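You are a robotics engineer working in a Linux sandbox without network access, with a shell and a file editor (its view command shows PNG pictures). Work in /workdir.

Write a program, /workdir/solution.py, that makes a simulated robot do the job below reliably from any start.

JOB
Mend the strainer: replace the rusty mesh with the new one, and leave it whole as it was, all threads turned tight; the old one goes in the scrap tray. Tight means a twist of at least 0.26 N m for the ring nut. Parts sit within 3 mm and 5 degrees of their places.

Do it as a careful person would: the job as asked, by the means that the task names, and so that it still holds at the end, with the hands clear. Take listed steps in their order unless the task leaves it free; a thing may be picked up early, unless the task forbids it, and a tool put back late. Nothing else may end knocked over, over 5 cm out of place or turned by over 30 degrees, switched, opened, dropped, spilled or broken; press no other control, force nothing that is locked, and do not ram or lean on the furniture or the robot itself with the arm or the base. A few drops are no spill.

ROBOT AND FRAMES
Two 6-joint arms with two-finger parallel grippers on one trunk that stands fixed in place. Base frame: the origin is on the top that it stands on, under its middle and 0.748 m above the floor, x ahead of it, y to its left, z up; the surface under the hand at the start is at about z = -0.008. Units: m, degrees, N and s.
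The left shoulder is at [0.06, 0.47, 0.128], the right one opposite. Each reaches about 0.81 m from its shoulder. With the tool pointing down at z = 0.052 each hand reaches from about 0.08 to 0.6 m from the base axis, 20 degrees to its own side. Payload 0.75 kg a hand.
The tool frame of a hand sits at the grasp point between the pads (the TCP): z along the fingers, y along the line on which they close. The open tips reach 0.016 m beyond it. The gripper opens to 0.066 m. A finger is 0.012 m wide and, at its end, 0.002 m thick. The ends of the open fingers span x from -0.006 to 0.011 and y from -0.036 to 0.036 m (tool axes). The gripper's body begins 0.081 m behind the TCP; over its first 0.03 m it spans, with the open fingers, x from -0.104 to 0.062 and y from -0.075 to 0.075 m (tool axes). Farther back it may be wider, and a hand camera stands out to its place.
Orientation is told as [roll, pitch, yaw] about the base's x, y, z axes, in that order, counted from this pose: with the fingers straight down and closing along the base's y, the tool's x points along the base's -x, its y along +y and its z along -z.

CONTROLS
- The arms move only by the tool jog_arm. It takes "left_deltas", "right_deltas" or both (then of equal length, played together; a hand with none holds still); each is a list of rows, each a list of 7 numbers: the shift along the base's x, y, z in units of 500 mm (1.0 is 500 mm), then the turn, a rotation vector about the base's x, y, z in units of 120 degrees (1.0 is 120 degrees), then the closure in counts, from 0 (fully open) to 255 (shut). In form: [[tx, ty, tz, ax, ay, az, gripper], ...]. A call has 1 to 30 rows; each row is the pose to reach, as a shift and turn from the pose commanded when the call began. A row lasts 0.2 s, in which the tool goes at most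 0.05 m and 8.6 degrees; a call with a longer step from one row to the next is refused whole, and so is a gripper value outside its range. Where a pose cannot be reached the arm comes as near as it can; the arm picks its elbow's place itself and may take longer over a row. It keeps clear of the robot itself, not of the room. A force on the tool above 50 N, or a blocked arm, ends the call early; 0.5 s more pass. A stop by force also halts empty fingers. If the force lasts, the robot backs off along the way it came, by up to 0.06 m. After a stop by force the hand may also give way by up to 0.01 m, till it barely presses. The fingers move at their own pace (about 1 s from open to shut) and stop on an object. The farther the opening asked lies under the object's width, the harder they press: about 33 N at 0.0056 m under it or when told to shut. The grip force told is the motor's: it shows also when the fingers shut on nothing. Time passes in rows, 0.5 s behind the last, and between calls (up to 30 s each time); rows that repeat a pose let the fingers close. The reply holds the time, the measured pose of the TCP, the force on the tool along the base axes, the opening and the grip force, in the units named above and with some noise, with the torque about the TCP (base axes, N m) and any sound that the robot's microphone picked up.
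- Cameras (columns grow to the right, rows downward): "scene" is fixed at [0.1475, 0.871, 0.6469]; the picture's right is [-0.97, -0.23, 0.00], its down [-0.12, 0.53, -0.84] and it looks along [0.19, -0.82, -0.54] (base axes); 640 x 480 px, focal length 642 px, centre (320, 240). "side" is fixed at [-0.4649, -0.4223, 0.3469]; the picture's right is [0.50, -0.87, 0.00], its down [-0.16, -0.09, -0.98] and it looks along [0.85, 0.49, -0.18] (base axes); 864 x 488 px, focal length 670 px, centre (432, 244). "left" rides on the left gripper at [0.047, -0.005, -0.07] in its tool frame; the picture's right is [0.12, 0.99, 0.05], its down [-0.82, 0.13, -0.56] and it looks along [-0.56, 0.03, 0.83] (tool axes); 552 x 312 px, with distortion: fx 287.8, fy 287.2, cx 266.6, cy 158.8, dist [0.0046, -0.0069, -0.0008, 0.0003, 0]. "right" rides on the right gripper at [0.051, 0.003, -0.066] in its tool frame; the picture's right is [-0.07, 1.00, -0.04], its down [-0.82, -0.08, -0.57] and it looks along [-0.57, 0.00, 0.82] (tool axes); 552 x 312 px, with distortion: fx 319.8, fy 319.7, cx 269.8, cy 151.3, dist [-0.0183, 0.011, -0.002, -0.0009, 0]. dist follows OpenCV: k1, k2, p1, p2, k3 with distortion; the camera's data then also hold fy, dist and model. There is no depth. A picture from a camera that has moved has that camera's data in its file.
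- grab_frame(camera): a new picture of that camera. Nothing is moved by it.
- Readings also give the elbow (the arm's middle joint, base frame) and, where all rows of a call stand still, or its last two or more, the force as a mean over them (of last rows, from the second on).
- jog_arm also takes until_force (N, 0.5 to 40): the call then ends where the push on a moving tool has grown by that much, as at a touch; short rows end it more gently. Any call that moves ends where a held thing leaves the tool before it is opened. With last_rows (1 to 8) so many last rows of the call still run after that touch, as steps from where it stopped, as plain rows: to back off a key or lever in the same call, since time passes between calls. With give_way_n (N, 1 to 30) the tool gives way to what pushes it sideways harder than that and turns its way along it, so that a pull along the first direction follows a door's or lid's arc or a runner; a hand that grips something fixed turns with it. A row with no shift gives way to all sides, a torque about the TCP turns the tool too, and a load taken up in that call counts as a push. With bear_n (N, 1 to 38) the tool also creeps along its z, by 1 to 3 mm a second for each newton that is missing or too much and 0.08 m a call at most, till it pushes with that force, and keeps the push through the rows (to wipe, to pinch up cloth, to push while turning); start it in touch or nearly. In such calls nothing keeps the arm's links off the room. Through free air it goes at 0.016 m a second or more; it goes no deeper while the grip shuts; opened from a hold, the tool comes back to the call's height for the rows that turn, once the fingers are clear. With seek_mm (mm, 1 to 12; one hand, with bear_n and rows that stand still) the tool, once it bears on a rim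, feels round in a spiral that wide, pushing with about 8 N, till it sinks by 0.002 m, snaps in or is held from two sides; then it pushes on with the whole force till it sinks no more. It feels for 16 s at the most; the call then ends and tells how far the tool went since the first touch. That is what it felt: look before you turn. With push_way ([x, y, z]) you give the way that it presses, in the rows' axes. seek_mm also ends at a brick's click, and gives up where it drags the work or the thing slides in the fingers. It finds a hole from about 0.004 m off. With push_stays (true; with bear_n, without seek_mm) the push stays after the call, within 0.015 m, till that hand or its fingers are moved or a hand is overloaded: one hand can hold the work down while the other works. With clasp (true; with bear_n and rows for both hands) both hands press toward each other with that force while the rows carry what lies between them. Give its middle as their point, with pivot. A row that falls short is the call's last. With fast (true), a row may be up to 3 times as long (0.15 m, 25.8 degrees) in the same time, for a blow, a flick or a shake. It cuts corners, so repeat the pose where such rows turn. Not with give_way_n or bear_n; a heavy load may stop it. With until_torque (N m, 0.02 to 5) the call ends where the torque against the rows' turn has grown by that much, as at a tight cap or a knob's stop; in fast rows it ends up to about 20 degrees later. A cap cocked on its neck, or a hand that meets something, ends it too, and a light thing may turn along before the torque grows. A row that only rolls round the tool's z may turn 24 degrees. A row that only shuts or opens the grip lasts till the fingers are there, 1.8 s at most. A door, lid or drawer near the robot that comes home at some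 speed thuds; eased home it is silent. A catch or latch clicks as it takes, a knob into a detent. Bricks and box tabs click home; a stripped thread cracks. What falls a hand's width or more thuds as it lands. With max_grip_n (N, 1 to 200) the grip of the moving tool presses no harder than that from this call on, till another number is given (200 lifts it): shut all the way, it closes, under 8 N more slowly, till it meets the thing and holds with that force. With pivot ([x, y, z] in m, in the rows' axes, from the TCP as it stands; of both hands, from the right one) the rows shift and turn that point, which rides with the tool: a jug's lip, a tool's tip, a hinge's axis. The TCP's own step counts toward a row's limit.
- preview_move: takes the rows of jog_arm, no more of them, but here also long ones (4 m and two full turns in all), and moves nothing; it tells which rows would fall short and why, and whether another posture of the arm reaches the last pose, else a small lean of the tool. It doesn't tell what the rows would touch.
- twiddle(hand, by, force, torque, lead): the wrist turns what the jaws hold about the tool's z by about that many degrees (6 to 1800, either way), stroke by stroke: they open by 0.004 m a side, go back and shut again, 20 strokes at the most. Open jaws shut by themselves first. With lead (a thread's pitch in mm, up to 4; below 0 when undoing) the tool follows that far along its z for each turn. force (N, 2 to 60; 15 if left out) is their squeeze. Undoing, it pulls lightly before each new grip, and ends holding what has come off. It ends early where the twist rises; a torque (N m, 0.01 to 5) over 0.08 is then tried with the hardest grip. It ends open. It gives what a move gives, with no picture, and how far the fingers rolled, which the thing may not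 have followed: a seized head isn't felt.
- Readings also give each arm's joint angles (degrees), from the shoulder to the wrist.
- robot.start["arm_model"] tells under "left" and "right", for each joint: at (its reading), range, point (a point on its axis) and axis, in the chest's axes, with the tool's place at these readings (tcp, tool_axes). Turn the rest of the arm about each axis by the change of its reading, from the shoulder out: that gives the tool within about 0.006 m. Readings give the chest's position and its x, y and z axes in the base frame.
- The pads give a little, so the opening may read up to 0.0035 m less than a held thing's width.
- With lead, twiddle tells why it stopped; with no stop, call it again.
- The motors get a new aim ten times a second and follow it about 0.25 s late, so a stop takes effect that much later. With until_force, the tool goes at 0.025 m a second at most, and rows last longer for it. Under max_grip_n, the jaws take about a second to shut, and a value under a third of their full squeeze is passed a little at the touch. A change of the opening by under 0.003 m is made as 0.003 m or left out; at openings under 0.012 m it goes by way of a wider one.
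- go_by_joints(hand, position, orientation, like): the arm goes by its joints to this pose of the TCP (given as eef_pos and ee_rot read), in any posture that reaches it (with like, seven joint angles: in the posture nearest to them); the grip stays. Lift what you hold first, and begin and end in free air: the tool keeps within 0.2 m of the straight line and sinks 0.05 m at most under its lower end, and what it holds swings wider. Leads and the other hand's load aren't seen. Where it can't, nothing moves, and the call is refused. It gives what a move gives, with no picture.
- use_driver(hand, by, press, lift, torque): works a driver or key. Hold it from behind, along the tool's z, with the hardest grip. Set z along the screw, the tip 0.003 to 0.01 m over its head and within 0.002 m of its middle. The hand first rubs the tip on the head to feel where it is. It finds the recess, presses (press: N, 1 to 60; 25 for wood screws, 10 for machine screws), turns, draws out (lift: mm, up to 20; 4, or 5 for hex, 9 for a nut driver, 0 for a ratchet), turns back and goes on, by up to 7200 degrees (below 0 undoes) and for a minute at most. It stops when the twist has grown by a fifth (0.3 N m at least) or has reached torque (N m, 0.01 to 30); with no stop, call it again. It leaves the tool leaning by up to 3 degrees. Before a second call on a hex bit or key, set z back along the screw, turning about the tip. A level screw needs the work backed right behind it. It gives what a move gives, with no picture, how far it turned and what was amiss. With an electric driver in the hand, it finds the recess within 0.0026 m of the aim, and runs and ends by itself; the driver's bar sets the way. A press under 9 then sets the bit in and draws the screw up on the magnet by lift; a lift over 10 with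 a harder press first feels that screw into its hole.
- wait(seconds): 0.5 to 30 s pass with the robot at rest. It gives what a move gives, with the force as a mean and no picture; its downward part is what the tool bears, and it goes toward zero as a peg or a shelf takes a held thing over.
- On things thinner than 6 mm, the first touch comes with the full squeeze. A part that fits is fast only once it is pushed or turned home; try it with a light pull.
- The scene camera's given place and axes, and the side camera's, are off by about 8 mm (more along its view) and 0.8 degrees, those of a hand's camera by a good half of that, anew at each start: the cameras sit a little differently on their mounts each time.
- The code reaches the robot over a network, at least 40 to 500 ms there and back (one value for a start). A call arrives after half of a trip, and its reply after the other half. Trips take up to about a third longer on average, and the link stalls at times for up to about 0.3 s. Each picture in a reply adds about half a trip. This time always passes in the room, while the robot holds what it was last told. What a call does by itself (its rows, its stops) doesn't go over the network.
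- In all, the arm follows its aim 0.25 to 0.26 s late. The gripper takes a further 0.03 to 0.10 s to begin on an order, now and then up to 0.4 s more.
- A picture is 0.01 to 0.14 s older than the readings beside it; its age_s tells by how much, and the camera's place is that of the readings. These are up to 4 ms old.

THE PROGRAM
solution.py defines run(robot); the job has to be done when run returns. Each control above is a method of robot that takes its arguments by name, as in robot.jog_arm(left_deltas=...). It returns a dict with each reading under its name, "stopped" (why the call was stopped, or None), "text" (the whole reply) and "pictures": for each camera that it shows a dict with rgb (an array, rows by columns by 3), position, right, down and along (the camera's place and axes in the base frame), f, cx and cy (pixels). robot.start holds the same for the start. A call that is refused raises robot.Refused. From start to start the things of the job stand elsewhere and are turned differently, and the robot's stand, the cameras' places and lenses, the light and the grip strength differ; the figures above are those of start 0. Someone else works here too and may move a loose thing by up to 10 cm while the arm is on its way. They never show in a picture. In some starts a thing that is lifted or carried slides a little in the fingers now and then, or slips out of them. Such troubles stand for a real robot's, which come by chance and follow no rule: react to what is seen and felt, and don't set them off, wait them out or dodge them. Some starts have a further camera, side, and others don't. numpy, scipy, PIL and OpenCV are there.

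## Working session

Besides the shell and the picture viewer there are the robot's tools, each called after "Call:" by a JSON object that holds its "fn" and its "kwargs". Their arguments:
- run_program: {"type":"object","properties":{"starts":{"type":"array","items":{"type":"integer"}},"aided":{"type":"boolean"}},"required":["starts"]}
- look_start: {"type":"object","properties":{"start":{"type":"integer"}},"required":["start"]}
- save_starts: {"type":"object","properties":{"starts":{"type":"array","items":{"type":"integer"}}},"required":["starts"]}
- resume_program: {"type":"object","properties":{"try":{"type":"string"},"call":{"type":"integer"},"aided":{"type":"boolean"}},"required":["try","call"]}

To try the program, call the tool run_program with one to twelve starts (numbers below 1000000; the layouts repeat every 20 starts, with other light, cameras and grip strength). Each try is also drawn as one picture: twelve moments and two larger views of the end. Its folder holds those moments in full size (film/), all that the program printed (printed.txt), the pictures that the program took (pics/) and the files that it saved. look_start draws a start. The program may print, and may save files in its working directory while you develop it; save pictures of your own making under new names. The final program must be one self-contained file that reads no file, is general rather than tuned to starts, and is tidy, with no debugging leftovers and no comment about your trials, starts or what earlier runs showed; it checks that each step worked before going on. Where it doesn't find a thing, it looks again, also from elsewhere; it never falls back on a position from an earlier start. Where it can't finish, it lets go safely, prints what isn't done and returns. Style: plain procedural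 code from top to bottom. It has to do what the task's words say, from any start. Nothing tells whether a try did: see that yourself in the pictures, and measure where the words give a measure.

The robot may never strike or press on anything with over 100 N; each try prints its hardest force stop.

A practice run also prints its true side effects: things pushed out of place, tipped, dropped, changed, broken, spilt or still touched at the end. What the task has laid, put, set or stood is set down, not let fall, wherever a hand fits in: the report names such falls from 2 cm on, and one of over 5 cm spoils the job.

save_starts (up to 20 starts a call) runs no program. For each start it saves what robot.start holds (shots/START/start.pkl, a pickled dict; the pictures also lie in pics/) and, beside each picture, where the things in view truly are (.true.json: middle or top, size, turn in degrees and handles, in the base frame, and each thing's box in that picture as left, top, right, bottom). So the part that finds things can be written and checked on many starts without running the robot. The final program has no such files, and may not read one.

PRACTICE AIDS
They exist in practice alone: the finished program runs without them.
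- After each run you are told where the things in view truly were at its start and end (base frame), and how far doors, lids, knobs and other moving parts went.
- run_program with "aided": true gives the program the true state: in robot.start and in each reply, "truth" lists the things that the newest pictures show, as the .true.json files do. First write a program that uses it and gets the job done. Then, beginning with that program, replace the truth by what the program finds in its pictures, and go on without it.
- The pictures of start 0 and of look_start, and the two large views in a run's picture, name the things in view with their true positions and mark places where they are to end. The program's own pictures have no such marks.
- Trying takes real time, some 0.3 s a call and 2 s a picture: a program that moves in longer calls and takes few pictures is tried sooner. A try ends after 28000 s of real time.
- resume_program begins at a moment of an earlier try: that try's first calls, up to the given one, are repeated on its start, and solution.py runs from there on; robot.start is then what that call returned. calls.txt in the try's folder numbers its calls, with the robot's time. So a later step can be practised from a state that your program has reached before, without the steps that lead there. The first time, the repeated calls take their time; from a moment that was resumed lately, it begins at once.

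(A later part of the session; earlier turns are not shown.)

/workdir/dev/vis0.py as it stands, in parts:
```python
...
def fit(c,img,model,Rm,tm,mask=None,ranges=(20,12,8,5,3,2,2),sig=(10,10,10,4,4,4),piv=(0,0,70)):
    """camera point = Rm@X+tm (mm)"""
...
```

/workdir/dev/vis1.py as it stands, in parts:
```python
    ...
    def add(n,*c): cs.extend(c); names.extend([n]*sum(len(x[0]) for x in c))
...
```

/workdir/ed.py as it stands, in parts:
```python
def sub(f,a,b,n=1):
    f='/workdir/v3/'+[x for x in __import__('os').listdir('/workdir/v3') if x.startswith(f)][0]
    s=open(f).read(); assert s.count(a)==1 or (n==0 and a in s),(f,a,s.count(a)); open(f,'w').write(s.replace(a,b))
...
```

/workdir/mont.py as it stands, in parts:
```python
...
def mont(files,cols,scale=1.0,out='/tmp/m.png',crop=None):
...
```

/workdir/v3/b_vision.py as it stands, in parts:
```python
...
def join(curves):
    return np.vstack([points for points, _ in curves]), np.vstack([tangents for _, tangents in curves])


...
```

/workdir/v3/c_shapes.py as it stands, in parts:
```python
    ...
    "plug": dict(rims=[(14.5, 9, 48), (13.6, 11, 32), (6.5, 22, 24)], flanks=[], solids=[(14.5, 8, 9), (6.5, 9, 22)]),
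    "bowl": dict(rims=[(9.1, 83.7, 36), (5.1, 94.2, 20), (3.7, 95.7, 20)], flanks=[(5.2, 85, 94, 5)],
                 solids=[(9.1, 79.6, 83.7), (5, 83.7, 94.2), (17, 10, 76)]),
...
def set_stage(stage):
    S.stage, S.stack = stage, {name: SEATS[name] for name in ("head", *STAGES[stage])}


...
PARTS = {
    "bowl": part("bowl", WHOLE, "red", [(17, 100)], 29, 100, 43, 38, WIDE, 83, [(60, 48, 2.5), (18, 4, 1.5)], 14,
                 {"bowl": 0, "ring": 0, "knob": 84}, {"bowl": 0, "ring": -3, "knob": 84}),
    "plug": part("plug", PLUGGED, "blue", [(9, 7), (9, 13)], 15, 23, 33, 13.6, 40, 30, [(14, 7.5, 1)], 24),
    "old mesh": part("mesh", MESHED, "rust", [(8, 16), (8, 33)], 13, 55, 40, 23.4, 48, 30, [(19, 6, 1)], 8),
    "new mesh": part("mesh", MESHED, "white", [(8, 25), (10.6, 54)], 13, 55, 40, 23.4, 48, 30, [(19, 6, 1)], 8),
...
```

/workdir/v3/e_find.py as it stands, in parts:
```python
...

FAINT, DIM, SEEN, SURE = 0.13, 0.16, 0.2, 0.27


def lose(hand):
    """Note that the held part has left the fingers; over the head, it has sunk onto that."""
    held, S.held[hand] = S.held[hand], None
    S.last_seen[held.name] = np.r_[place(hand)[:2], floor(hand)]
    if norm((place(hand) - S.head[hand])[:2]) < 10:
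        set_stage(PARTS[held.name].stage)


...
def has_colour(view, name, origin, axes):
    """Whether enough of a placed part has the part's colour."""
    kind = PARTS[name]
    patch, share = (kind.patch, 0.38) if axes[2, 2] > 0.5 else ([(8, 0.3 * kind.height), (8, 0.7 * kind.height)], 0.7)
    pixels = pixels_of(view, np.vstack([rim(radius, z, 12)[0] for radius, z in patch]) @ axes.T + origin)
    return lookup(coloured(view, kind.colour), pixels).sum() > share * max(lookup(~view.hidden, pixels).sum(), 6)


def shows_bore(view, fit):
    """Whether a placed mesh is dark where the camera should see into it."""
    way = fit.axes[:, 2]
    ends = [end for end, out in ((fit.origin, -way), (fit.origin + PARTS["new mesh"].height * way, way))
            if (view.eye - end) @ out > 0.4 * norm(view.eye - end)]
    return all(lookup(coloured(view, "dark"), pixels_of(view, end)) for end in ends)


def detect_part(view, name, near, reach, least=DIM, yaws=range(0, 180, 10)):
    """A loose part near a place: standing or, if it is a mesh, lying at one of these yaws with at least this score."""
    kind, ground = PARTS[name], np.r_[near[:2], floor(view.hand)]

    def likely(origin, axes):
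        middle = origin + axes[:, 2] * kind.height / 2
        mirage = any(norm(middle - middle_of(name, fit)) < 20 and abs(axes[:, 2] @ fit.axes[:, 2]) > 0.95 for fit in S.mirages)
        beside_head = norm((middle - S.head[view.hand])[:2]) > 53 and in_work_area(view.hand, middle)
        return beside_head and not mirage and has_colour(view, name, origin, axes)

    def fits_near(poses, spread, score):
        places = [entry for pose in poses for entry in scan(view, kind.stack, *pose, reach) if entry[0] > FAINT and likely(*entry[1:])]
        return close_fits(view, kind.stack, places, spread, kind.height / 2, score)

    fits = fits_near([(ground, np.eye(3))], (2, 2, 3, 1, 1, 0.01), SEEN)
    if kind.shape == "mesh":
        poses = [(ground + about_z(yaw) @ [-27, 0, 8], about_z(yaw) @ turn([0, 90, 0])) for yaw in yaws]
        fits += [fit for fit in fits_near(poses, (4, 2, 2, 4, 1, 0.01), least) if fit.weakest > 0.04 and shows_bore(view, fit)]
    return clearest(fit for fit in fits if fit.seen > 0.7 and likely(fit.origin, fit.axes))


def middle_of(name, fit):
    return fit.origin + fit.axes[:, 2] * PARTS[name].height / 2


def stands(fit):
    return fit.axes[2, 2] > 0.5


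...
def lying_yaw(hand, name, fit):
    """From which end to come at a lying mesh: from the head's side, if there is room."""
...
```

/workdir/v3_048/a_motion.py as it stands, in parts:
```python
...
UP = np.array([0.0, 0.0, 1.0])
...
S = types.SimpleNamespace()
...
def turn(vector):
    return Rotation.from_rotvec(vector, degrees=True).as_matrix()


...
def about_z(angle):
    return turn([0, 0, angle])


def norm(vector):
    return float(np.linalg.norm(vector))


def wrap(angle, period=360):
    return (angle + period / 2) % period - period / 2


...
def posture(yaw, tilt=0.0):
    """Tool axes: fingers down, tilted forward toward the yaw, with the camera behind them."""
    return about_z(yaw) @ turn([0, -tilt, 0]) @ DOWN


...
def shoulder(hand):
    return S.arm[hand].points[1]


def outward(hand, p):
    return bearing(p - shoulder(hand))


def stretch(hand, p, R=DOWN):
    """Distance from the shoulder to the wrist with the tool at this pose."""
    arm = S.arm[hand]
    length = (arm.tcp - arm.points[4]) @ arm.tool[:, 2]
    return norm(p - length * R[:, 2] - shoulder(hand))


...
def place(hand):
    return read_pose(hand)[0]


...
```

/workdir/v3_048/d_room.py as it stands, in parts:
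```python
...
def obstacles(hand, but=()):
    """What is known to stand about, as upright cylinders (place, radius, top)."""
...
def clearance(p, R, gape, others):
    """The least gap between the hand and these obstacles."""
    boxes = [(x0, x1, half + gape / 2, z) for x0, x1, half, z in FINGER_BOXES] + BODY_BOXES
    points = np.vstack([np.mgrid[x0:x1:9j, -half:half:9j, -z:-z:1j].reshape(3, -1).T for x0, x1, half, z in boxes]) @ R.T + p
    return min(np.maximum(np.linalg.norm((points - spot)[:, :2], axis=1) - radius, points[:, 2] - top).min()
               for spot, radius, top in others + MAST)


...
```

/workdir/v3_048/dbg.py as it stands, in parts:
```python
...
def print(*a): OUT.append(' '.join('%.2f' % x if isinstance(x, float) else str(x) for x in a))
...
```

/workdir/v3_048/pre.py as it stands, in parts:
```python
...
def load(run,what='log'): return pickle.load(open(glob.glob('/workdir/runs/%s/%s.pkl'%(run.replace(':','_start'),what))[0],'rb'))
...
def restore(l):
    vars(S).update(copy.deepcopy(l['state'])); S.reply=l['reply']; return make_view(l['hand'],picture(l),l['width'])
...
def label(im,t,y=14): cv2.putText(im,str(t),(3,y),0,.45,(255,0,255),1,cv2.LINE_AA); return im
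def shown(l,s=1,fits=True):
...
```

View /tmp/m.png

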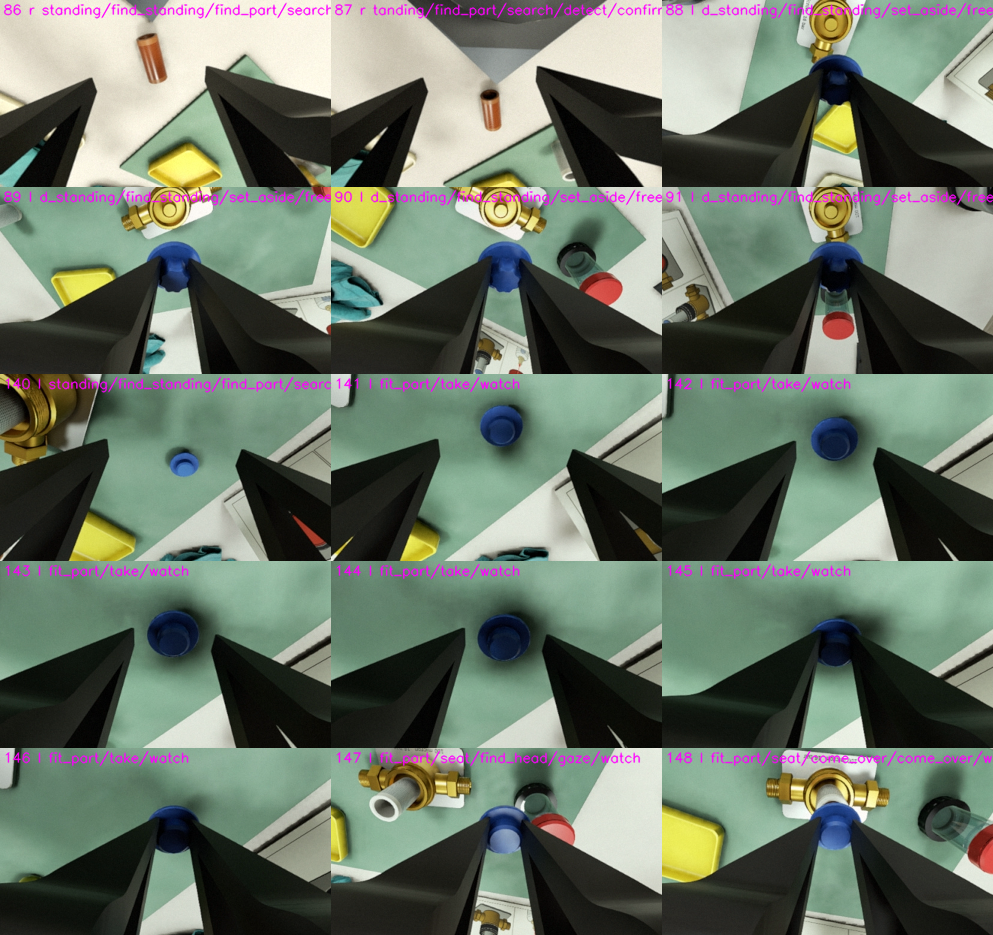

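```bash
cd /workdir && python3 - <<'E'
exec(open('/workdir/v3/pre.py').read())
L=load('049:317'); M=load('049:317','moves')
for i,m in enumerate(M[343:425],343):
    if m['hand']=='left': print(i,m['t'],m['by'][-40:],m['p'],m['w'],m['F'])
for j in range(66,92):
    l=L[j]; h=l['state']['held']['left']
    t=[t for t in l['truth'] or [] if 'plug' in t['name']]
    if h and l['hand']=='left': print(j,l['tag'][-30:],h.origin,l['width'], t and np.array(t[0]['centre'])*1000-np.array(l['reply']['left_eef_pos'])*1000)
E
grep -l "left the tool" runs/*/out.txt; python3 see.py 049:317 67,68,69,78,88,91 0.9 3 raw
```

```text
343 574.1 draw_plug/lift_off/close_in/grip/nudge [214.9  26.8 123.4] 19.8 [0.6, -0.9, 0.7]
344 575.2 draw_plug/lift_off/close_in/feel/creep [215.   26.5 123.3] 19.8 [0.4, -0.8, 1.0]
345 576.3 draw_plug/lift_off/close_in/feel/creep [214.7  26.8 120.3] 19.8 [-0.1, -1.5, 1.3]
346 577.4 draw_plug/lift_off/close_in/feel/creep [214.8  26.5 120. ] 19.8 [1.8, -1.6, 10.4]
347 578.6 draw_plug/lift_off/seize/grip/nudge [214.8  26.7 120.1] 13.5 [0.0, 0.4, 5.3]
348 580.5 draw_plug/lift_off/glide [214.6  26.6 128.6] 13.5 [-0.1, -0.2, -2.9]
349 582.8 draw_plug/lift_off/glide [214.3  27.3 146.7] 13.5 [0.3, -0.3, -2.0]
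350 585.0 draw_plug/travel/travel/glide [214.   27.9 191.2] 13.5 [-0.7, 0.8, -2.8]
351 587.3 draw_plug/travel/travel/glide [233.7 174.5 270. ] 13.5 [1.7, -2.8, 1.0]
353 590.0 e_old_mesh/hand_over/travel/travel/glide [234.4 174.6 266.5] 13.5 [-0.2, -0.8, -0.1]
355 596.8 free_old_mesh/hand_over/glide [201.   76.  266.7] 13.5 [0.8, 0.1, 1.5]
394 661.3 free_old_mesh/hand_over/glide [234.5 174.5 265.4] 13.5 [-1.5, 3.9, -2.6]
395 664.7 p/take_turn/withdraw/travel/travel/glide [209.8 330.1 244.8] 13.5 [2.0, -2.7, 1.8]
412 718.0 /set_aside/free_spot/travel/travel/glide [214.2  28.2 206.6] 13.5 [-2.3, 5.4, -2.4]
413 719.1 g/find_standing/set_aside/free_spot/roll [214.4  28.  207.3] 13.5 [-2.6, 4.9, -3.4]
414 721.1 g/find_standing/set_aside/free_spot/roll [214.3  25.9 207.3] 13.5 [-1.0, 0.3, 0.8]
415 722.9 g/find_standing/set_aside/free_spot/roll [214.4  24.4 207.4] 13.5 [1.2, -1.6, 0.8]
416 724.7 g/find_standing/set_aside/free_spot/roll [214.8  24.2 205.7] 13.5 [0.6, -1.9, 1.2]
417 726.8 g/find_standing/set_aside/free_spot/roll [214.7  24.6 205.7] 13.5 [0.5, -1.6, 1.4]
418 729.7 de/put_down/put_down/travel/travel/glide [319.1  61.6 100.3] 0.0 [1.1, -2.3, 0.5]
419 733.7 recover/grip/nudge [319.3  61.5 100.3] 66.0 [0.5, -2.1, 1.0]
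420 735.0 recover/glide [319.7  60.9 101.9] 66.0 [-2.0, 3.5, -1.3]
421 736.4 p/take_turn/withdraw/travel/travel/glide [320.5  59.4 133.8] 66.0 [-0.1, 0.4, -2.9]
422 739.7 p/take_turn/withdraw/travel/travel/glide [210.7 328.5 252. ] 66.0 [2.0, -1.8, 0.4]
67 draw_plug/lift_off/watch [ 0.2  0.  28.1] 13.5 [ -0.6  -1.6 -17.6]
68 draw_plug/lift_off/watch [ 0.3 -0.1 27.7] 13.5 [ -0.3  -2.3 -17.7]
69 draw_plug/watch [ 0.4 -0.1 27.5] 13.5 [  1.3  -1.5 -17. ]
70 free_old_mesh/hand_over/watch [ 0.2 -0.2 27.5] 13.5 [-10.  -19.   -6.6]
78 free_old_mesh/hand_over/watch [ 0.1 -0.3 28.6] 13.5 [  0.5  -1.5 -17.4]
88 ding/set_aside/free_spot/watch [ 0.4 -0.1 28. ] 13.5 [  0.6  -1.  -17.3]
89 ding/set_aside/free_spot/watch [ 0.1  0.4 29.1] 13.5 [ -0.3  -1.9 -17.3]
90 ding/set_aside/free_spot/watch [ 0.5  0.2 29.1] 13.5 [ -0.4  -2.4 -17.4]
91 ding/set_aside/free_spot/watch [ 0.4  0.2 29.2] 13.5 [  0.2  -3.2 -17.7]
runs/032_start19/out.txt
runs/043_start0/out.txt
runs/043_start1/out.txt
runs/043_start2/out.txt
runs/047_start214/out.txt
runs/049_start313/out.txt
runs/049_start317/out.txt
```

View /tmp/m.png

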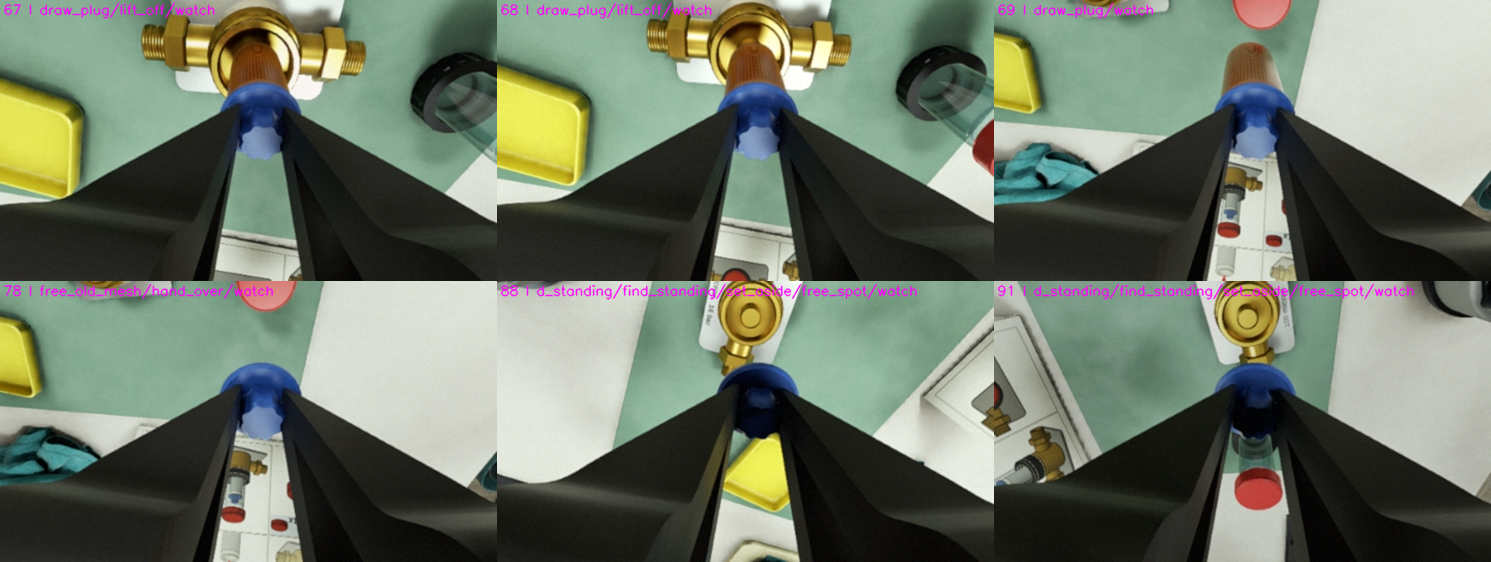

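```bash
cd /workdir && grep -h "left the tool" runs/*/out.txt | grep '!!' | cut -c1-200; python3 - <<'E'
exec(open('/workdir/v3/pre.py').read())
L=load('049:317')
for j in (91,145):
    for t in L[j]['truth']: 
        if 'plug' in t['name']: print(t)
L=load('049:234')
seen=set()
for l in L[65:]:
    for t in l['truth'] or []:
        if t['name'] not in seen: seen.add(t['name']); print(t['name'],t['centre'],t['size'],t['tilt'])
E
python3 - <<'E'
exec(open('/workdir/v3/pre.py').read())
ims=[]
for r,js in (('049:317',(140,141,143,146,147,152,166)),('049:234',(114,115,117,119,121,125,131))):
    L=load(r)
    for j in js:
        l=L[j]; im=shown(l,1,False)
        b=im.astype(int); m=(b[...,2]-b[...,0]>35)|(b[...,0]-b[...,2]>35)&(b[...,0]-b[...,1]>20)&False
        pic=cv2.imdecode(l['picture']['rgb'],1) if l['picture']['rgb'].ndim<3 else l['picture']['rgb']
        m=pic[...,2].astype(int)-pic[...,0]>30; m&=pic[...,2].astype(int)-pic[...,1]>15
        y,x=np.median(np.argwhere(m),axis=0).astype(int) if m.any() else (150,270)
        c=cv2.getRectSubPix(np.ascontiguousarray(im),(100,100),(int(x),int(y)))
        ims.append(label(cv2.resize(c,None,fx=2,fy=2,interpolation=cv2.INTER_CUBIC),'%d %s'%(j,l['tag'][-20:])))
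mont(ims,7)
E
```

```text
   !! 85.60 right open_up/unscrew/grip_ring/grip/nudge stopped in row 2 (right hand): the held thing left the tool; the commanded pose is now the measured one None
   !! 223.60 left open_up/centre_bowl/grip/nudge stopped in row 2 (left hand): the held thing left the tool; the commanded pose is now the measured one None
   !! 633.20 left open_up/centre_bowl/grip/nudge stopped in row 2 (left hand): the held thing left the tool; the commanded pose is now the measured one None
   !! 1206.90 left open_up/centre_bowl/grip/nudge stopped in row 2 (left hand): the held thing left the tool; the commanded pose is now the measured one None
   !! 1451.10 left open_up/centre_bowl/grip/nudge stopped in row 2 (left hand): the held thing left the tool; the commanded pose is now the measured one None
   !! 1799.10 left open_up/centre_bowl/grip/nudge stopped in row 2 (left hand): the held thing left the tool; the commanded pose is now the measured one None
   !! 238.40 left open_up/centre_bowl/grip/nudge stopped in row 2 (left hand): the held thing left the tool; the commanded pose is now the measured one None
   !! 446.30 left open_up/centre_bowl/grip/nudge stopped in row 2 (left hand): the held thing left the tool; the commanded pose is now the measured one None
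   !! 1240.70 left open_up/centre_bowl/grip/nudge stopped in row 2 (left hand): the held thing left the tool; the commanded pose is now the measured one None
   !! 1521.00 left open_up/centre_bowl/grip/nudge stopped in row 2 (left hand): the held thing left the tool; the commanded pose is now the measured one None
   !! 2213.20 left open_up/centre_bowl/grip/nudge stopped in row 2 (left hand): the held thing left the tool; the commanded pose is now the measured one None
   !! 161.30 right open_up/centre_bowl/grip/nudge stopped in row 2 (right hand): the held thing left the tool; the commanded pose is now the measured one None
   !! 362.90 right open_up/centre_bowl/grip/nudge stopped in row 2 (right hand): the held thing left the tool; the commanded pose is now the measured one None
   !! 589.70 right open_up/centre_bowl/grip/nudge stopped in row 2 (right hand): the held thing left the tool; the commanded pose is now the measured one None
   !! 894.30 right open_up/centre_bowl/grip/nudge stopped in row 2 (right hand): the held thing left the tool; the commanded pose is now the measured one None
   !! 1066.10 right open_up/centre_bowl/grip/nudge stopped in row 2 (right hand): the held thing left the tool; the commanded pose is now the measured one None
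   !! 1068.50 right screw/centre_bowl/pinch_bowl/grip/nudge stopped in row 2 (right hand): the held thing left the tool; the commanded pose is now the measured one None
   !! 1429.20 right screw/tighten/grip_ring/grip/nudge stopped in row 2 (right hand): the held thing left the tool; the commanded pose is now the measured one None
   !! 1068.10 left screw/centre_bowl/grip/nudge stopped in row 2 (left hand): the held thing left the tool; the commanded pose is now the measured one None
   !! 729.70 left scrap/take/find_standing/find_standing/set_aside/put_down/put_down/travel/travel/glide stopped in row 8 (left hand): the held thing left the tool; the commanded pose is now the measu
{'name': 'swirl plug', 'centre': [0.215, 0.021, 0.188], 'size': [0.029, 0.029, 0.022], 'yaw': -10.0, 'tilt': 1, 'foot_top_z': [0.177, 0.2]}
{'name': 'swirl plug', 'centre': [0.355, 0.04, 0.01], 'size': [0.029, 0.029, 0.022], 'yaw': -110.0, 'tilt': 180, 'foot_top_z': [-0.001, 0.021]}
new mesh [0.188, -0.122, 0.029] [0.025, 0.025, 0.055] 0
swirl plug [0.266, 0.091, 0.012] [0.029, 0.029, 0.022] 0
strainer bowl [0.294, -0.165, 0.027] [0.047, 0.047, 0.095] 93
ring nut [0.284, -0.171, 0.029] [0.057, 0.057, 0.019] 90
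drain knob [0.332, -0.142, 0.025] [0.048, 0.048, 0.016] 93
rusty mesh [0.326, -0.074, 0.017] [0.025, 0.025, 0.055] 97Traceback (most recent call last):
  File "<stdin>", line 10, in <module>
KeyError: 'centre'
```

View /tmp/m.png

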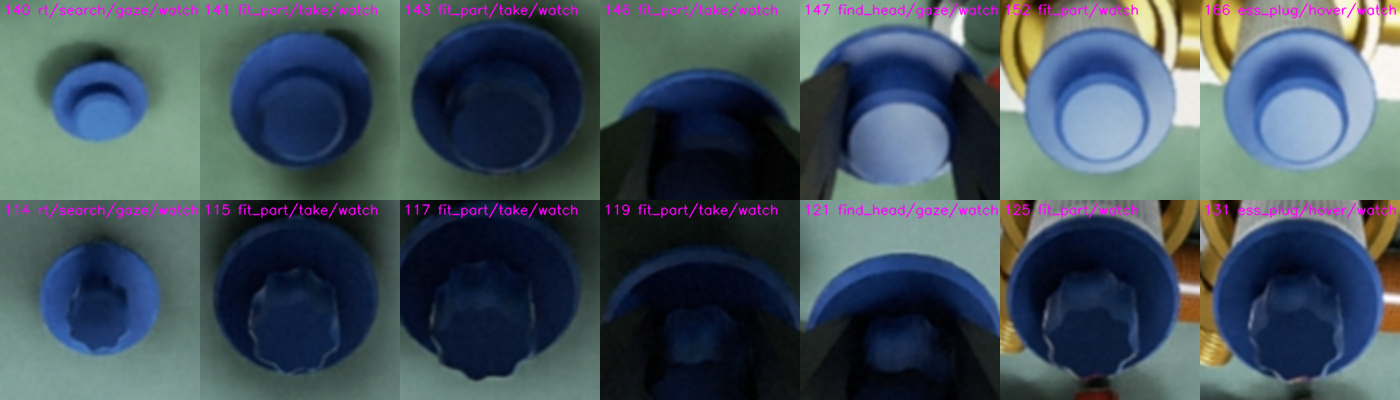

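```bash
cd /workdir && python3 - <<'E'
exec(open('/workdir/v3/pre.py').read())
import glob
M=load('049:317','moves')
for i,m in enumerate(M[700:716],700): print(i,m['by'][-40:],m['p'],m['w'],m['F'])
ws=[]
for f in sorted(glob.glob('runs/04[4-9]*/moves.pkl')):
    for m in pickle.load(open(f,'rb')):
        if 'draw_plug/lift_off/seize' in m['by']: ws.append(m['w'])
print(np.sort(ws))
E
cat ed.py mk3.py v3/pre.py
```

```text
700 fit_part/take/settle/creep [353.6  42.1  49.1] 66.0 [-3.1, 6.2, -0.6]
701 fit_part/take/grip/nudge [353.6  42.1  49.1] 39.9 [-2.2, 3.4, 0.4]
702 fit_part/take/settle/glide [354.5  40.9  40.4] 39.9 [1.5, -1.2, 1.2]
703 fit_part/take/settle/creep [354.3  41.5  37.7] 39.9 [0.8, -1.8, 2.0]
704 fit_part/take/settle/creep [353.7  42.2  35. ] 39.9 [0.8, -1.6, 1.6]
705 fit_part/take/close_in/grip/nudge [353.8  42.3  35. ] 20.1 [1.3, -0.7, 1.5]
706 fit_part/take/close_in/feel/creep [353.   41.6  32.2] 20.1 [0.3, -1.0, 2.0]
707 fit_part/take/close_in/feel/creep [352.9  42.   30.7] 20.1 [0.9, -0.2, 1.4]
708 fit_part/take/close_in/feel/creep [353.   41.9  29.7] 20.1 [-3.8, 5.6, 2.9]
709 fit_part/take/close_in/feel/creep [354.2  41.5  29.5] 20.1 [-2.3, 2.0, 8.2]
710 fit_part/take/seize/grip/nudge [354.6  41.5  29.6] 15.6 [0.3, 0.0, 12.9]
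711 fit_part/take/glide [354.2  41.8  56.1] 15.6 [-0.6, 0.4, -2.6]
712 /seat/find_head/gaze/travel/travel/glide [355.1  40.3 141.5] 15.6 [-0.5, -0.2, -2.2]
713 /seat/find_head/gaze/travel/travel/glide [173.5 123.  179.2] 15.6 [1.9, -3.8, 1.3]
714 /come_over/come_over/travel/travel/glide [215.7  24.  157.1] 15.6 [-2.6, 5.8, -1.6]
715 t/come_over/come_over/hover/settle/creep [216.6  27.2 153.8] 15.6 [2.4, -6.1, 1.7]
[13.3 13.3 13.3 13.3 13.4 13.4 13.4 13.4 13.5 13.5 13.5 13.5 13.5 13.5 13.5 13.5 13.5 13.5 13.5 13.5 13.5 13.5 13.6 13.6 13.6 13.6 13.6 13.6 13.6 13.6 13.7 13.7 13.7 13.7 13.7 13.7]

def sub(f,a,b,n=1):
    f='/workdir/v3/'+[x for x in __import__('os').listdir('/workdir/v3') if x.startswith(f)][0]
    s=open(f).read(); assert s.count(a)==1 or (n==0 and a in s),(f,a,s.count(a)); open(f,'w').write(s.replace(a,b))
def fn(name,new):
    "replace a top-level function"
    import glob,re
    for f in glob.glob('/workdir/v3/[a-z]_*.py'):
        s=open(f).read(); m=re.search(r'^def %s\(.*\n(?:(?:[ ].*)?\n)*'%name,s,re.M)
        if m:
            old=m.group(0); tail=old[len(old.rstrip('\n')):]
            open(f,'w').write(s[:m.start()]+(new.strip('\n')+tail if new.strip() else '')+s[m.end():]); return
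    raise KeyError(name)
"""mk3.py [stop=N] [res=RUN:STEP] [final] [extra=FILE]"""
import sys,glob,pickle,base64,zlib,os,py_compile
a=dict((x.split('=')+[''])[:2] for x in sys.argv[1:])
s=''.join(open(f).read() for f in sorted(glob.glob('/workdir/v3/[a-z]_*.py')))
if 'final' in a: s=''.join(l for l in s.splitlines(True) if '# DBG' not in l)
else:
    res=None
    if 'res' in a:
        run,i=a['res'].split(':'); i=int(i); d=glob.glob('/workdir/runs/%s'%run)[0]; l=pickle.load(open(d+'/steps.pkl','rb'))[i]
        res=(i,base64.b64encode(zlib.compress(pickle.dumps(dict(l['state'],reply=l['reply'])))).decode())
        c=[x.split() for x in open(d+'/calls.txt')]; c=min((x for x in c if x[0].isdigit()),key=lambda x:abs(float(x[1])-l['reply']['t']))
        print(os.path.basename(d),'call',c,l['name'],l['reply']['t'])
    s+='\nRESUME = %r\nSTOP = %s\n'%(res,a.get('stop',999))+open('/workdir/v3/dbg.py').read()
    if 'extra' in a: s+=open(a['extra']).read()
open('/workdir/solution.py','w').write(s); py_compile.compile('/workdir/solution.py')
import sys,glob,json,pickle,copy,os
sys.path.insert(0,'/workdir')
for _f in sorted(glob.glob('/workdir/v3/[a-z]_*.py')): exec(compile(open(_f).read(),_f,'exec'))
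from mont import mont
np.set_printoptions(suppress=True,linewidth=200,precision=1)
def load(run,what='log'): return pickle.load(open(glob.glob('/workdir/runs/%s/%s.pkl'%(run.replace(':','_start'),what))[0],'rb'))
def picture(l):
    p=dict(l['picture'])
    if p['rgb'].ndim<3: p['rgb']=cv2.imdecode(p['rgb'],1)
    return p
def restore(l):
    vars(S).update(copy.deepcopy(l['state'])); S.reply=l['reply']; return make_view(l['hand'],picture(l),l['width'])
def big(rgb,s): return cv2.resize(rgb,None,fx=s,fy=s,interpolation=cv2.INTER_CUBIC)
def draw(im,uv,col,s,r=1):
    for u in np.reshape(uv,(-1,2)):
        if np.isfinite(u).all() and abs(u).max()<3000: cv2.circle(im,tuple(np.round(((u+.5)*s-.5)*8).astype(int)),int(8*r),col,-1,cv2.LINE_AA,3)
def label(im,t,y=14): cv2.putText(im,str(t),(3,y),0,.45,(255,0,255),1,cv2.LINE_AA); return im
def shown(l,s=1,fits=True):
    v=restore(l); im=big(v.picture['rgb'],s); best={}
    for f in l.get('fits',[]) if fits else []:
        k=tuple(f['stack'])
        if k not in best or f['score']>best[k]['score']: best[k]=f
    for j,(f,c) in enumerate(zip(best.values(),((0,255,0),(0,255,255),(255,255,0),(255,0,0)))):
        v.eye,v.axes=f['eye'],f['cam']; draw(im,outline(v,f['stack'],f['origin'],f['axes'])[1],c,s,.8); label(im,'%s %.2f'%('+'.join(f['stack']),f['score']),30+14*j)
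    return im
```

```bash
cd /workdir && python3 - <<'E'
exec(open('/workdir/v3/pre.py').read())
M=load('049:317','moves'); L=load('049:317')
idx=[i for i,m in enumerate(M) if 'take_lying' in m['by']]
for i in idx[:46:2]:
    m=M[i]; print(i,m['by'][-30:],m['p'],m['aim']-m['p'],m['q1'],m['l1'],m['w'],m['F'])
print([ (j,l['move']) for j,l in enumerate(L) if 'take_lying' in l['tag']][:6])
print([t for l in L[99:101] for t in l['truth'] if 'rust' in t['name']])
st=pickle.load(open(sorted(glob.glob('shots/*/start.pkl'))[0],'rb')); print(st['arm_model']['right']['range'],st['arm_model']['left']['range'])
E
```

```text
429 take_lying/travel/travel/glide [ 144.  -408.3  102. ] [0.9 0.5 4.8] [ 32.3 -53.8 153.8   2.1  75.6 -20.9] [-0.1 -2.3 -0.1  0.1  0.1 -0.1] 65.69999999999999 [1.6, 1.0, 1.1]
431 standing/take_lying/grip/nudge [ 143.9 -408.   102.2] [0.9 0.5 4.8] [ 33.  -54.3 154.    1.8  75.4 -20.2] [-0.1 -2.3 -0.1  0.1  0.1 -0.1] 47.7 [1.0, 0.8, 0.8]
433 anding/take_lying/settle/glide [ 146.6 -407.   102.6] [1.  0.5 1.1] [ 31.6 -54.7 154.1   2.4  74.6 -21.6] [-0.1 -0.2 -0.1  0.  -0.1 -0.1] 47.7 [2.0, 1.8, 1.5]
435 anding/take_lying/settle/glide [ 151.3 -401.4  104.1] [1.  0.5 1.3] [ 30.1 -60.2 156.1   4.1  71.  -23.6] [-0.1 -0.2 -0.1  0.  -0.1 -0.1] 47.7 [0.4, 1.4, 2.2]
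437 anding/take_lying/settle/glide [ 168.  -381.6   77.5] [1.2 0.2 1.5] [ 18.4 -63.9 165.4  17.5  55.6 -40.9] [-0.1 -0.2 -0.1  0.  -0.1 -0.1] 47.7 [-1.5, -1.7, 2.4]
439 anding/take_lying/settle/glide [ 167.4 -380.9   76.8] [1.2 0.2 1.5] [ 18.9 -63.9 165.5  17.5  55.4 -40.4] [-0.1 -0.2 -0.1  0.  -0.1 -0.1] 47.7 [-2.0, -1.8, 2.1]
441 anding/take_lying/settle/glide [ 166.3 -380.5   76.5] [0.9 0.7 1.5] [ 20.  -64.  165.5  16.8  55.3 -39.7] [ 0.1 -0.2 -0.1  0.  -0.1 -0.1] 47.7 [-1.5, -1.7, 1.7]
443 anding/take_lying/settle/glide [ 166.3 -380.5   76.5] [0.9 0.7 1.5] [ 20.  -64.  165.5  16.8  55.3 -39.7] [ 0.1 -0.2 -0.1  0.  -0.1 -0.1] 47.7 [-1.5, -2.2, 2.3]
445 anding/take_lying/settle/glide [ 166.2 -380.5   76.5] [0.9 0.7 1.5] [ 19.7 -64.  165.5  17.1  55.5 -40. ] [ 0.1 -0.2 -0.1  0.  -0.1 -0.1] 47.7 [-1.9, -0.5, 1.7]
447 anding/take_lying/settle/glide [ 166.2 -380.5   76.5] [0.9 0.7 1.5] [ 19.7 -64.  165.5  17.1  55.5 -40. ] [ 0.1 -0.2 -0.1  0.  -0.1 -0.1] 47.7 [-2.0, -1.8, 2.2]
449 anding/take_lying/settle/glide [ 166.2 -380.5   76.5] [0.9 0.7 1.5] [ 19.7 -64.  165.5  17.1  55.5 -40. ] [ 0.1 -0.2 -0.1  0.  -0.1 -0.1] 47.7 [-1.1, -1.5, 1.4]
451 anding/take_lying/settle/glide [ 166.2 -380.5   76.5] [0.9 0.7 1.5] [ 19.7 -64.  165.5  17.1  55.5 -40. ] [ 0.1 -0.2 -0.1  0.  -0.1 -0.1] 47.7 [-2.5, -1.9, 1.7]
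453 standing/take_lying/feel/creep [ 191.4 -348.7   75.7] [0.2 0.8 0.4] [ 23.5 -53.8 166.1  27.1  40.1 -45.3] [ 0.2 -0.1  0.1  0.2 -0.3 -0.2] 47.7 [-1.0, -1.3, 3.1]
455 standing/take_lying/feel/creep [ 191.1 -348.7   71.5] [0.4 0.  0.4] [ 23.4 -53.1 166.8  28.1  39.  -46.6] [-0.2 -0.1  0.   0.3 -0.  -0.7] 47.7 [-1.3, -1.6, 2.6]
457 standing/take_lying/feel/creep [ 190.8 -348.8   66.6] [0.1 0.2 1.2] [ 23.1 -52.2 167.6  29.4  37.7 -48.2] [ 0.8 -0.6 -0.  -1.  -0.3  1.3] 47.7 [-0.1, -1.3, 1.9]
459 standing/take_lying/feel/creep [ 191.  -349.    63.5] [ 0.9  0.8 -0.1] [ 23.5 -51.7 168.1  29.5  36.4 -48.4] [ 0.7  0.2  0.1 -0.3 -0.9  0.7] 47.7 [-2.0, -0.3, 2.0]
461 standing/take_lying/feel/creep [ 191.6 -348.7   58.5] [0.3 0.3 0.8] [ 23.6 -50.3 168.8  31.   34.6 -50. ] [ 0.4 -0.4  0.1 -0.3 -0.3  0.5] 47.7 [-1.8, -1.7, 3.1]
463 standing/take_lying/feel/creep [ 192.  -348.8   58. ] [-1.8  0.4 -2.6] [ 23.8 -50.3 168.9  30.9  34.1 -49.9] [-0.1  0.2  0.6  1.2 -0.4 -1.6] 47.7 [-1.2, -1.9, 3.6]
465 standing/take_lying/feel/creep [ 192.  -348.8   58. ] [-4.3  0.7 -6.5] [ 23.8 -50.3 168.9  30.9  34.1 -49.9] [-0.4  0.9  1.1  2.8 -0.6 -3.6] 47.7 [-0.7, -0.9, 2.8]
467 standing/take_lying/feel/creep [ 192.  -348.8   58. ] [ -6.9   1.1 -10.3] [ 23.8 -50.3 168.9  30.9  34.1 -49.9] [-0.7  1.7  1.7  4.3 -0.9 -5.7] 47.7 [-0.1, -1.3, 3.2]
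469 standing/take_lying/feel/creep [ 192.  -348.8   58. ] [ -9.5   1.3 -14.1] [ 23.8 -50.3 168.9  30.9  34.1 -49.9] [-0.9  2.4  2.2  5.9 -1.1 -7.7] 47.7 [-0.8, -1.3, 3.7]
471 standing/take_lying/feel/creep [ 192.  -348.8   58. ] [-12.    1.5 -17.7] [ 23.8 -50.3 168.9  30.9  34.1 -49.9] [-1.2  3.1  2.8  7.5 -1.4 -9.8] 47.7 [-0.7, -1.5, 3.4]
473 standing/take_lying/feel/creep [ 192.  -348.9   58. ] [-14.4   2.  -21.2] [ 23.5 -50.2 168.9  31.2  34.3 -50.4] [ -0.6   3.7   3.4   8.3  -2.2 -10.7] 47.7 [-0.5, -2.1, 3.0]
[(97, 432), (98, 439), (99, 446), (100, 453), (106, 517), (107, 524)]
[{'name': 'rusty mesh', 'centre': [0.2, -0.337, 0.003], 'size': [0.025, 0.025, 0.055], 'yaw': 143.0, 'tilt': 90, 'foot_top_z': [-0.012, 0.019]}, {'name': 'rusty mesh', 'centre': [0.2, -0.337, 0.003], 'size': [0.025, 0.025, 0.055], 'yaw': 143.0, 'tilt': 90, 'foot_top_z': [-0.012, 0.019]}]
[[-175.0, 175.0], [-104.0, 70.0], [0.0, 0.0], [2.0, 178.0], [-175.0, 175.0], [-105.0, 126.0], [-175.0, 175.0]] [[-175.0, 175.0], [-104.0, 70.0], [0.0, 0.0], [2.0, 178.0], [-175.0, 175.0], [-105.0, 126.0], [-175.0, 175.0]]
```

```bash
cd /workdir && python3 - <<'E'
exec(open('/workdir/v3/pre.py').read())
import re,collections
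L=load('049:317')
for j in (97,98,99): print(j,[x[:300] for x in L[j]['reply']['text'].split('\n') if not re.match(r'(left|right|chest|t:)',x)])
C=collections.Counter()
D=[]
for f in sorted(glob.glob('runs/04[6-9]*/log.pkl')):
    L=pickle.load(open(f,'rb'))
    for l in L:
        for x in l['reply']['text'].split('\n'):
            if not re.match(r'(left_|right_|chest|t:)',x): C[re.sub(r'-?[\d.]+','#',x)[:200]]+=1
    for l in L:
        if 'new mesh' in l['state']['loose']:
            vars(S).update(l['state']); p=S.loose['new mesh']; D.append((int(f.split('start')[1].split('/')[0])%20,round(norm((p-shoulder('right'))[:2])),round(stretch('right',p+90*UP)))); break
for k,v in C.most_common(12): print(v,k)
print(sorted(set(D)))
Z=collections.defaultdict(list)
for f in sorted(glob.glob('runs/04[4-9]*/moves.pkl')):
    M=pickle.load(open(f,'rb'))
    for a,b in zip(M,M[1:]):
        if a['by'].startswith('fit_') and '/seat/feel' in a['by'] and '/seat/feel' not in b['by']: Z[round(a['w']/12)].append(round((a['foot']-a['head'])[2],1))
for k in Z: print(k,np.sort(Z[k]))
E
```

```text
97 []
98 []
99 []
2468 left joints allow a turn about the tool's z of: [#, #]
2216 right joints allow a turn about the tool's z of: [#, #]
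157 stops so far: #, the hardest at # N
17 right hand out of reach, approached as far as the arm can: row # (row #: the arm would meet the robot's body; short by # m and # degrees)
[(0, 424, 453), (1, 418, 451), (1, 419, 452), (2, 518, 543), (3, 551, 575), (4, 305, 344), (5, 293, 333), (5, 294, 333), (6, 464, 493), (7, 417, 450), (7, 418, 450), (8, 302, 342), (9, 365, 400), (9, 367, 401), (9, 368, 402), (9, 373, 406), (10, 426, 455), (11, 306, 348), (12, 379, 415), (12, 380, 416), (13, 554, 577), (14, 375, 408), (14, 376, 409), (15, 228, 284), (16, 528, 552), (17, 284, 326), (18, 316, 354), (19, 332, 368)]
2 [21.5 46.2 47.6 47.7 47.8 47.9 48.1 48.1 48.1 48.1 48.3 48.3 48.3 48.3 48.4 48.5 48.5 48.5 48.5 48.6 48.6 48.6 48.6 48.6 48.7 48.7 48.7 48.7 48.8 48.9 48.9 49.  49.2 49.4 49.9]
1 [90.3 91.8 91.8 92.1 92.2 92.3 92.5 92.7 92.8 93.  93.1 93.2 93.3 93.3 93.4 93.5 93.6 93.9 94.  94.5 94.8 94.8 95.2 95.2 95.4 95.5 95.6 95.7 96.  96.1 96.3 96.5 96.7]
3 [48.7 48.9 49.  49.1 49.1 49.2 49.4 49.5 49.5 49.5 49.6 49.7 49.7 49.8 49.9 50.  50.  50.1 50.2 50.4 50.6 50.6 50.6 50.7 50.9 51.9 52.1 52.1 53.2 53.5 54. ]
```

```bash
cd /workdir && cp -r v3 v3_049 && python3 - <<'E'
from ed import *
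sub('c_','''    "bowl": dict(rims=[(9.1,''','''    "plug end": dict(rims=[(14.5, 13, 48), (13.6, 11, 32), (6.5, 0, 24)], flanks=[], solids=[(14.5, 13, 14), (6.5, 0, 13)]),
    "bowl": dict(rims=[(9.1,''')
sub('e_','''    if norm((place(hand) - S.head[hand])[:2]) < 10:
        set_stage(PARTS[held.name].stage)''','''    if norm((place(hand) - S.head[hand])[:2]) < 10 and PARTS[held.name].stage == S.stage + 1:
        set_stage(S.stage + 1)''')
sub('e_','if axes[2, 2] > 0.5 else','if axes[2, 2] > 0.9 else')
sub('e_','return fit.axes[2, 2] > 0.5','return fit.axes[2, 2] > 0.9')
sub('e_','''FAINT, DIM, SEEN, SURE = 0.13, 0.16, 0.2, 0.27
''','''FAINT, DIM, SEEN, SURE = 0.13, 0.16, 0.2, 0.27
TIPPED = {"mesh": 90, "plug": 53}  # how far a lying part's axis is from upright
''')
sub('e_','''standing or, if it is a mesh, lying at one''','''standing, or lying at one''')
sub('e_','''    if kind.shape == "mesh":
        poses = [(ground + about_z(yaw) @ [-27, 0, 8], about_z(yaw) @ turn([0, 90, 0])) for yaw in yaws]
        fits += [fit for fit in fits_near(poses, (4, 2, 2, 4, 1, 0.01), least) if fit.weakest > 0.04 and shows_bore(view, fit)]
''','''    if kind.shape in TIPPED:
        attitudes = [about_z(yaw) @ turn([0, TIPPED[kind.shape], 0]) for yaw in yaws]
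        lying = fits_near([(ground + 8 * UP - axes[:, 2] * kind.height / 2, axes) for axes in attitudes], (4, 2, 2, 4, 1, 0.01), least)
        fits += [fit for fit in lying if fit.weakest > 0.04 and (name == "plug" or shows_bore(view, fit))]
''')
E
python3 - <<'E'
exec(open('/workdir/v3/pre.py').read())
for f in sorted(glob.glob('runs/04[4-9]*/log.pkl')):
    n=int(f.split('start')[1].split('/')[0])
    if n%20 not in (9,12) and n not in (234,317,230,313,311,307,305,303,301,238,226): continue
    L=pickle.load(open(f,'rb'))
    for l in L:
        if 'take_lying' in l['tag']:
            restore(l); fit=max(l['fits'],key=lambda x:x['score']); fit=types.SimpleNamespace(**fit); name='old mesh' if 'scrap' in l['tag'] else 'new mesh'
            hand='right'; middle=middle_of(name,fit); y0=lying_yaw(hand,name,fit); o=[]
            for yaw in (y0,y0+180):
                o.append('| off %.0f'%wrap(yaw-outward(hand,middle)))
                for tilt in (35,20,5):
                    way=about_z(yaw)[:,0]; bank = -15 * np.sign(np.cross(way, middle)[2]) if norm(middle[:2]) < 150 else 0
                    R=turn(way*bank)@posture(yaw,tilt); p=middle-17*way+10*UP
                    o.append(','.join('%.0f'%clearance(p-d*R[:,2],R,48,obstacles(hand,[name])) for d in (0,45,85))+'/%.0f,%.0f'%(stretch(hand,p,R),stretch(hand,p-85*R[:,2],R)))
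            print(f[5:17],middle.round(),*o); break
E
```

```text
045_start212 [ 19. -85.  18.] | off 72 -2,25,49/331,337 -5,14,31/331,338 -13,3,26/341,351 | off -108 -26,-12,5/417,449 -25,-11,7/389,412 -23,-11,10/365,379
046_start209 [  40. -105.    6.] | off 76 21,33,51/318,328 23,42,59/314,322 15,26,41/318,328 | off -104 -12,1,14/385,415 -9,2,14/359,380 -5,7,18/337,350
046_start229 [  44. -100.    6.] | off 75 22,33,52/320,328 23,42,59/317,324 15,25,40/323,332 | off -105 -19,-9,4/393,423 -15,-3,5/366,387 -10,3,15/343,356
046_start232 [ 11. -85.  17.] | off 73 -7,18,41/333,340 -10,8,28/333,340 -17,-0,23/341,351 | off -107 -21,-7,12/414,446 -21,-7,13/387,410 -21,-7,13/364,378
046_start249 [  44. -107.    8.] | off 77 22,34,52/319,330 27,46,63/313,322 18,30,45/317,327 | off -103 -10,1,14/381,410 -7,3,15/355,377 -2,9,20/334,348
046_start252 [ 18. -87.  18.] | off 73 -1,25,48/331,339 -5,14,31/331,338 -12,4,27/339,350 | off -107 -23,-8,9/413,444 -22,-9,11/386,409 -21,-8,13/362,376
046_start269 [  41. -105.    2.] | off 78 18,29,48/323,334 23,41,58/316,324 14,26,41/318,327 | off -102 -10,3,16/379,406 -7,4,17/354,373 -4,7,20/333,345
048_start234 [331. -78.   9.] | off 109 12,22,46/536,575 14,24,53/516,548 14,25,36/497,522 | off -71 -24,-20,9/456,470 -14,-15,21/464,481 -12,-8,28/476,497
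048_start289 [  45. -106.    6.] | off 75 21,32,51/316,325 28,47,64/311,319 19,30,45/316,326 | off -105 -12,-2,11/385,415 -8,-0,12/358,380 -3,7,18/336,349
049_start230 [ 278. -267.   -0.] | off 20 117,148,173/185,182 95,123,149/230,244 79,96,124/277,307 | off -160 22,37,53/426,485 28,60,69/385,433 43,79,82/340,375
049_start234 [ 329. -109.   15.] | off -45 -21,-20,-13/374,370 -11,-6,3/403,412 -10,7,19/437,459 | off 135 -4,19,52/555,606 1,26,47/521,562 3,18,36/485,514
049_start312 [  4. -80.   7.] | off 69 -13,12,36/328,329 -16,2,20/331,333 -22,-6,16/343,351 | off -111 -24,-10,5/428,460 -25,-11,6/398,420 -25,-12,9/371,383
049_start317 [ 201. -333.   -1.] | off 8 82,105,127/82,119 64,91,104/132,171 49,71,78/181,226 | off -172 14,27,37/330,393 20,29,39/290,344 34,38,48/244,289
```

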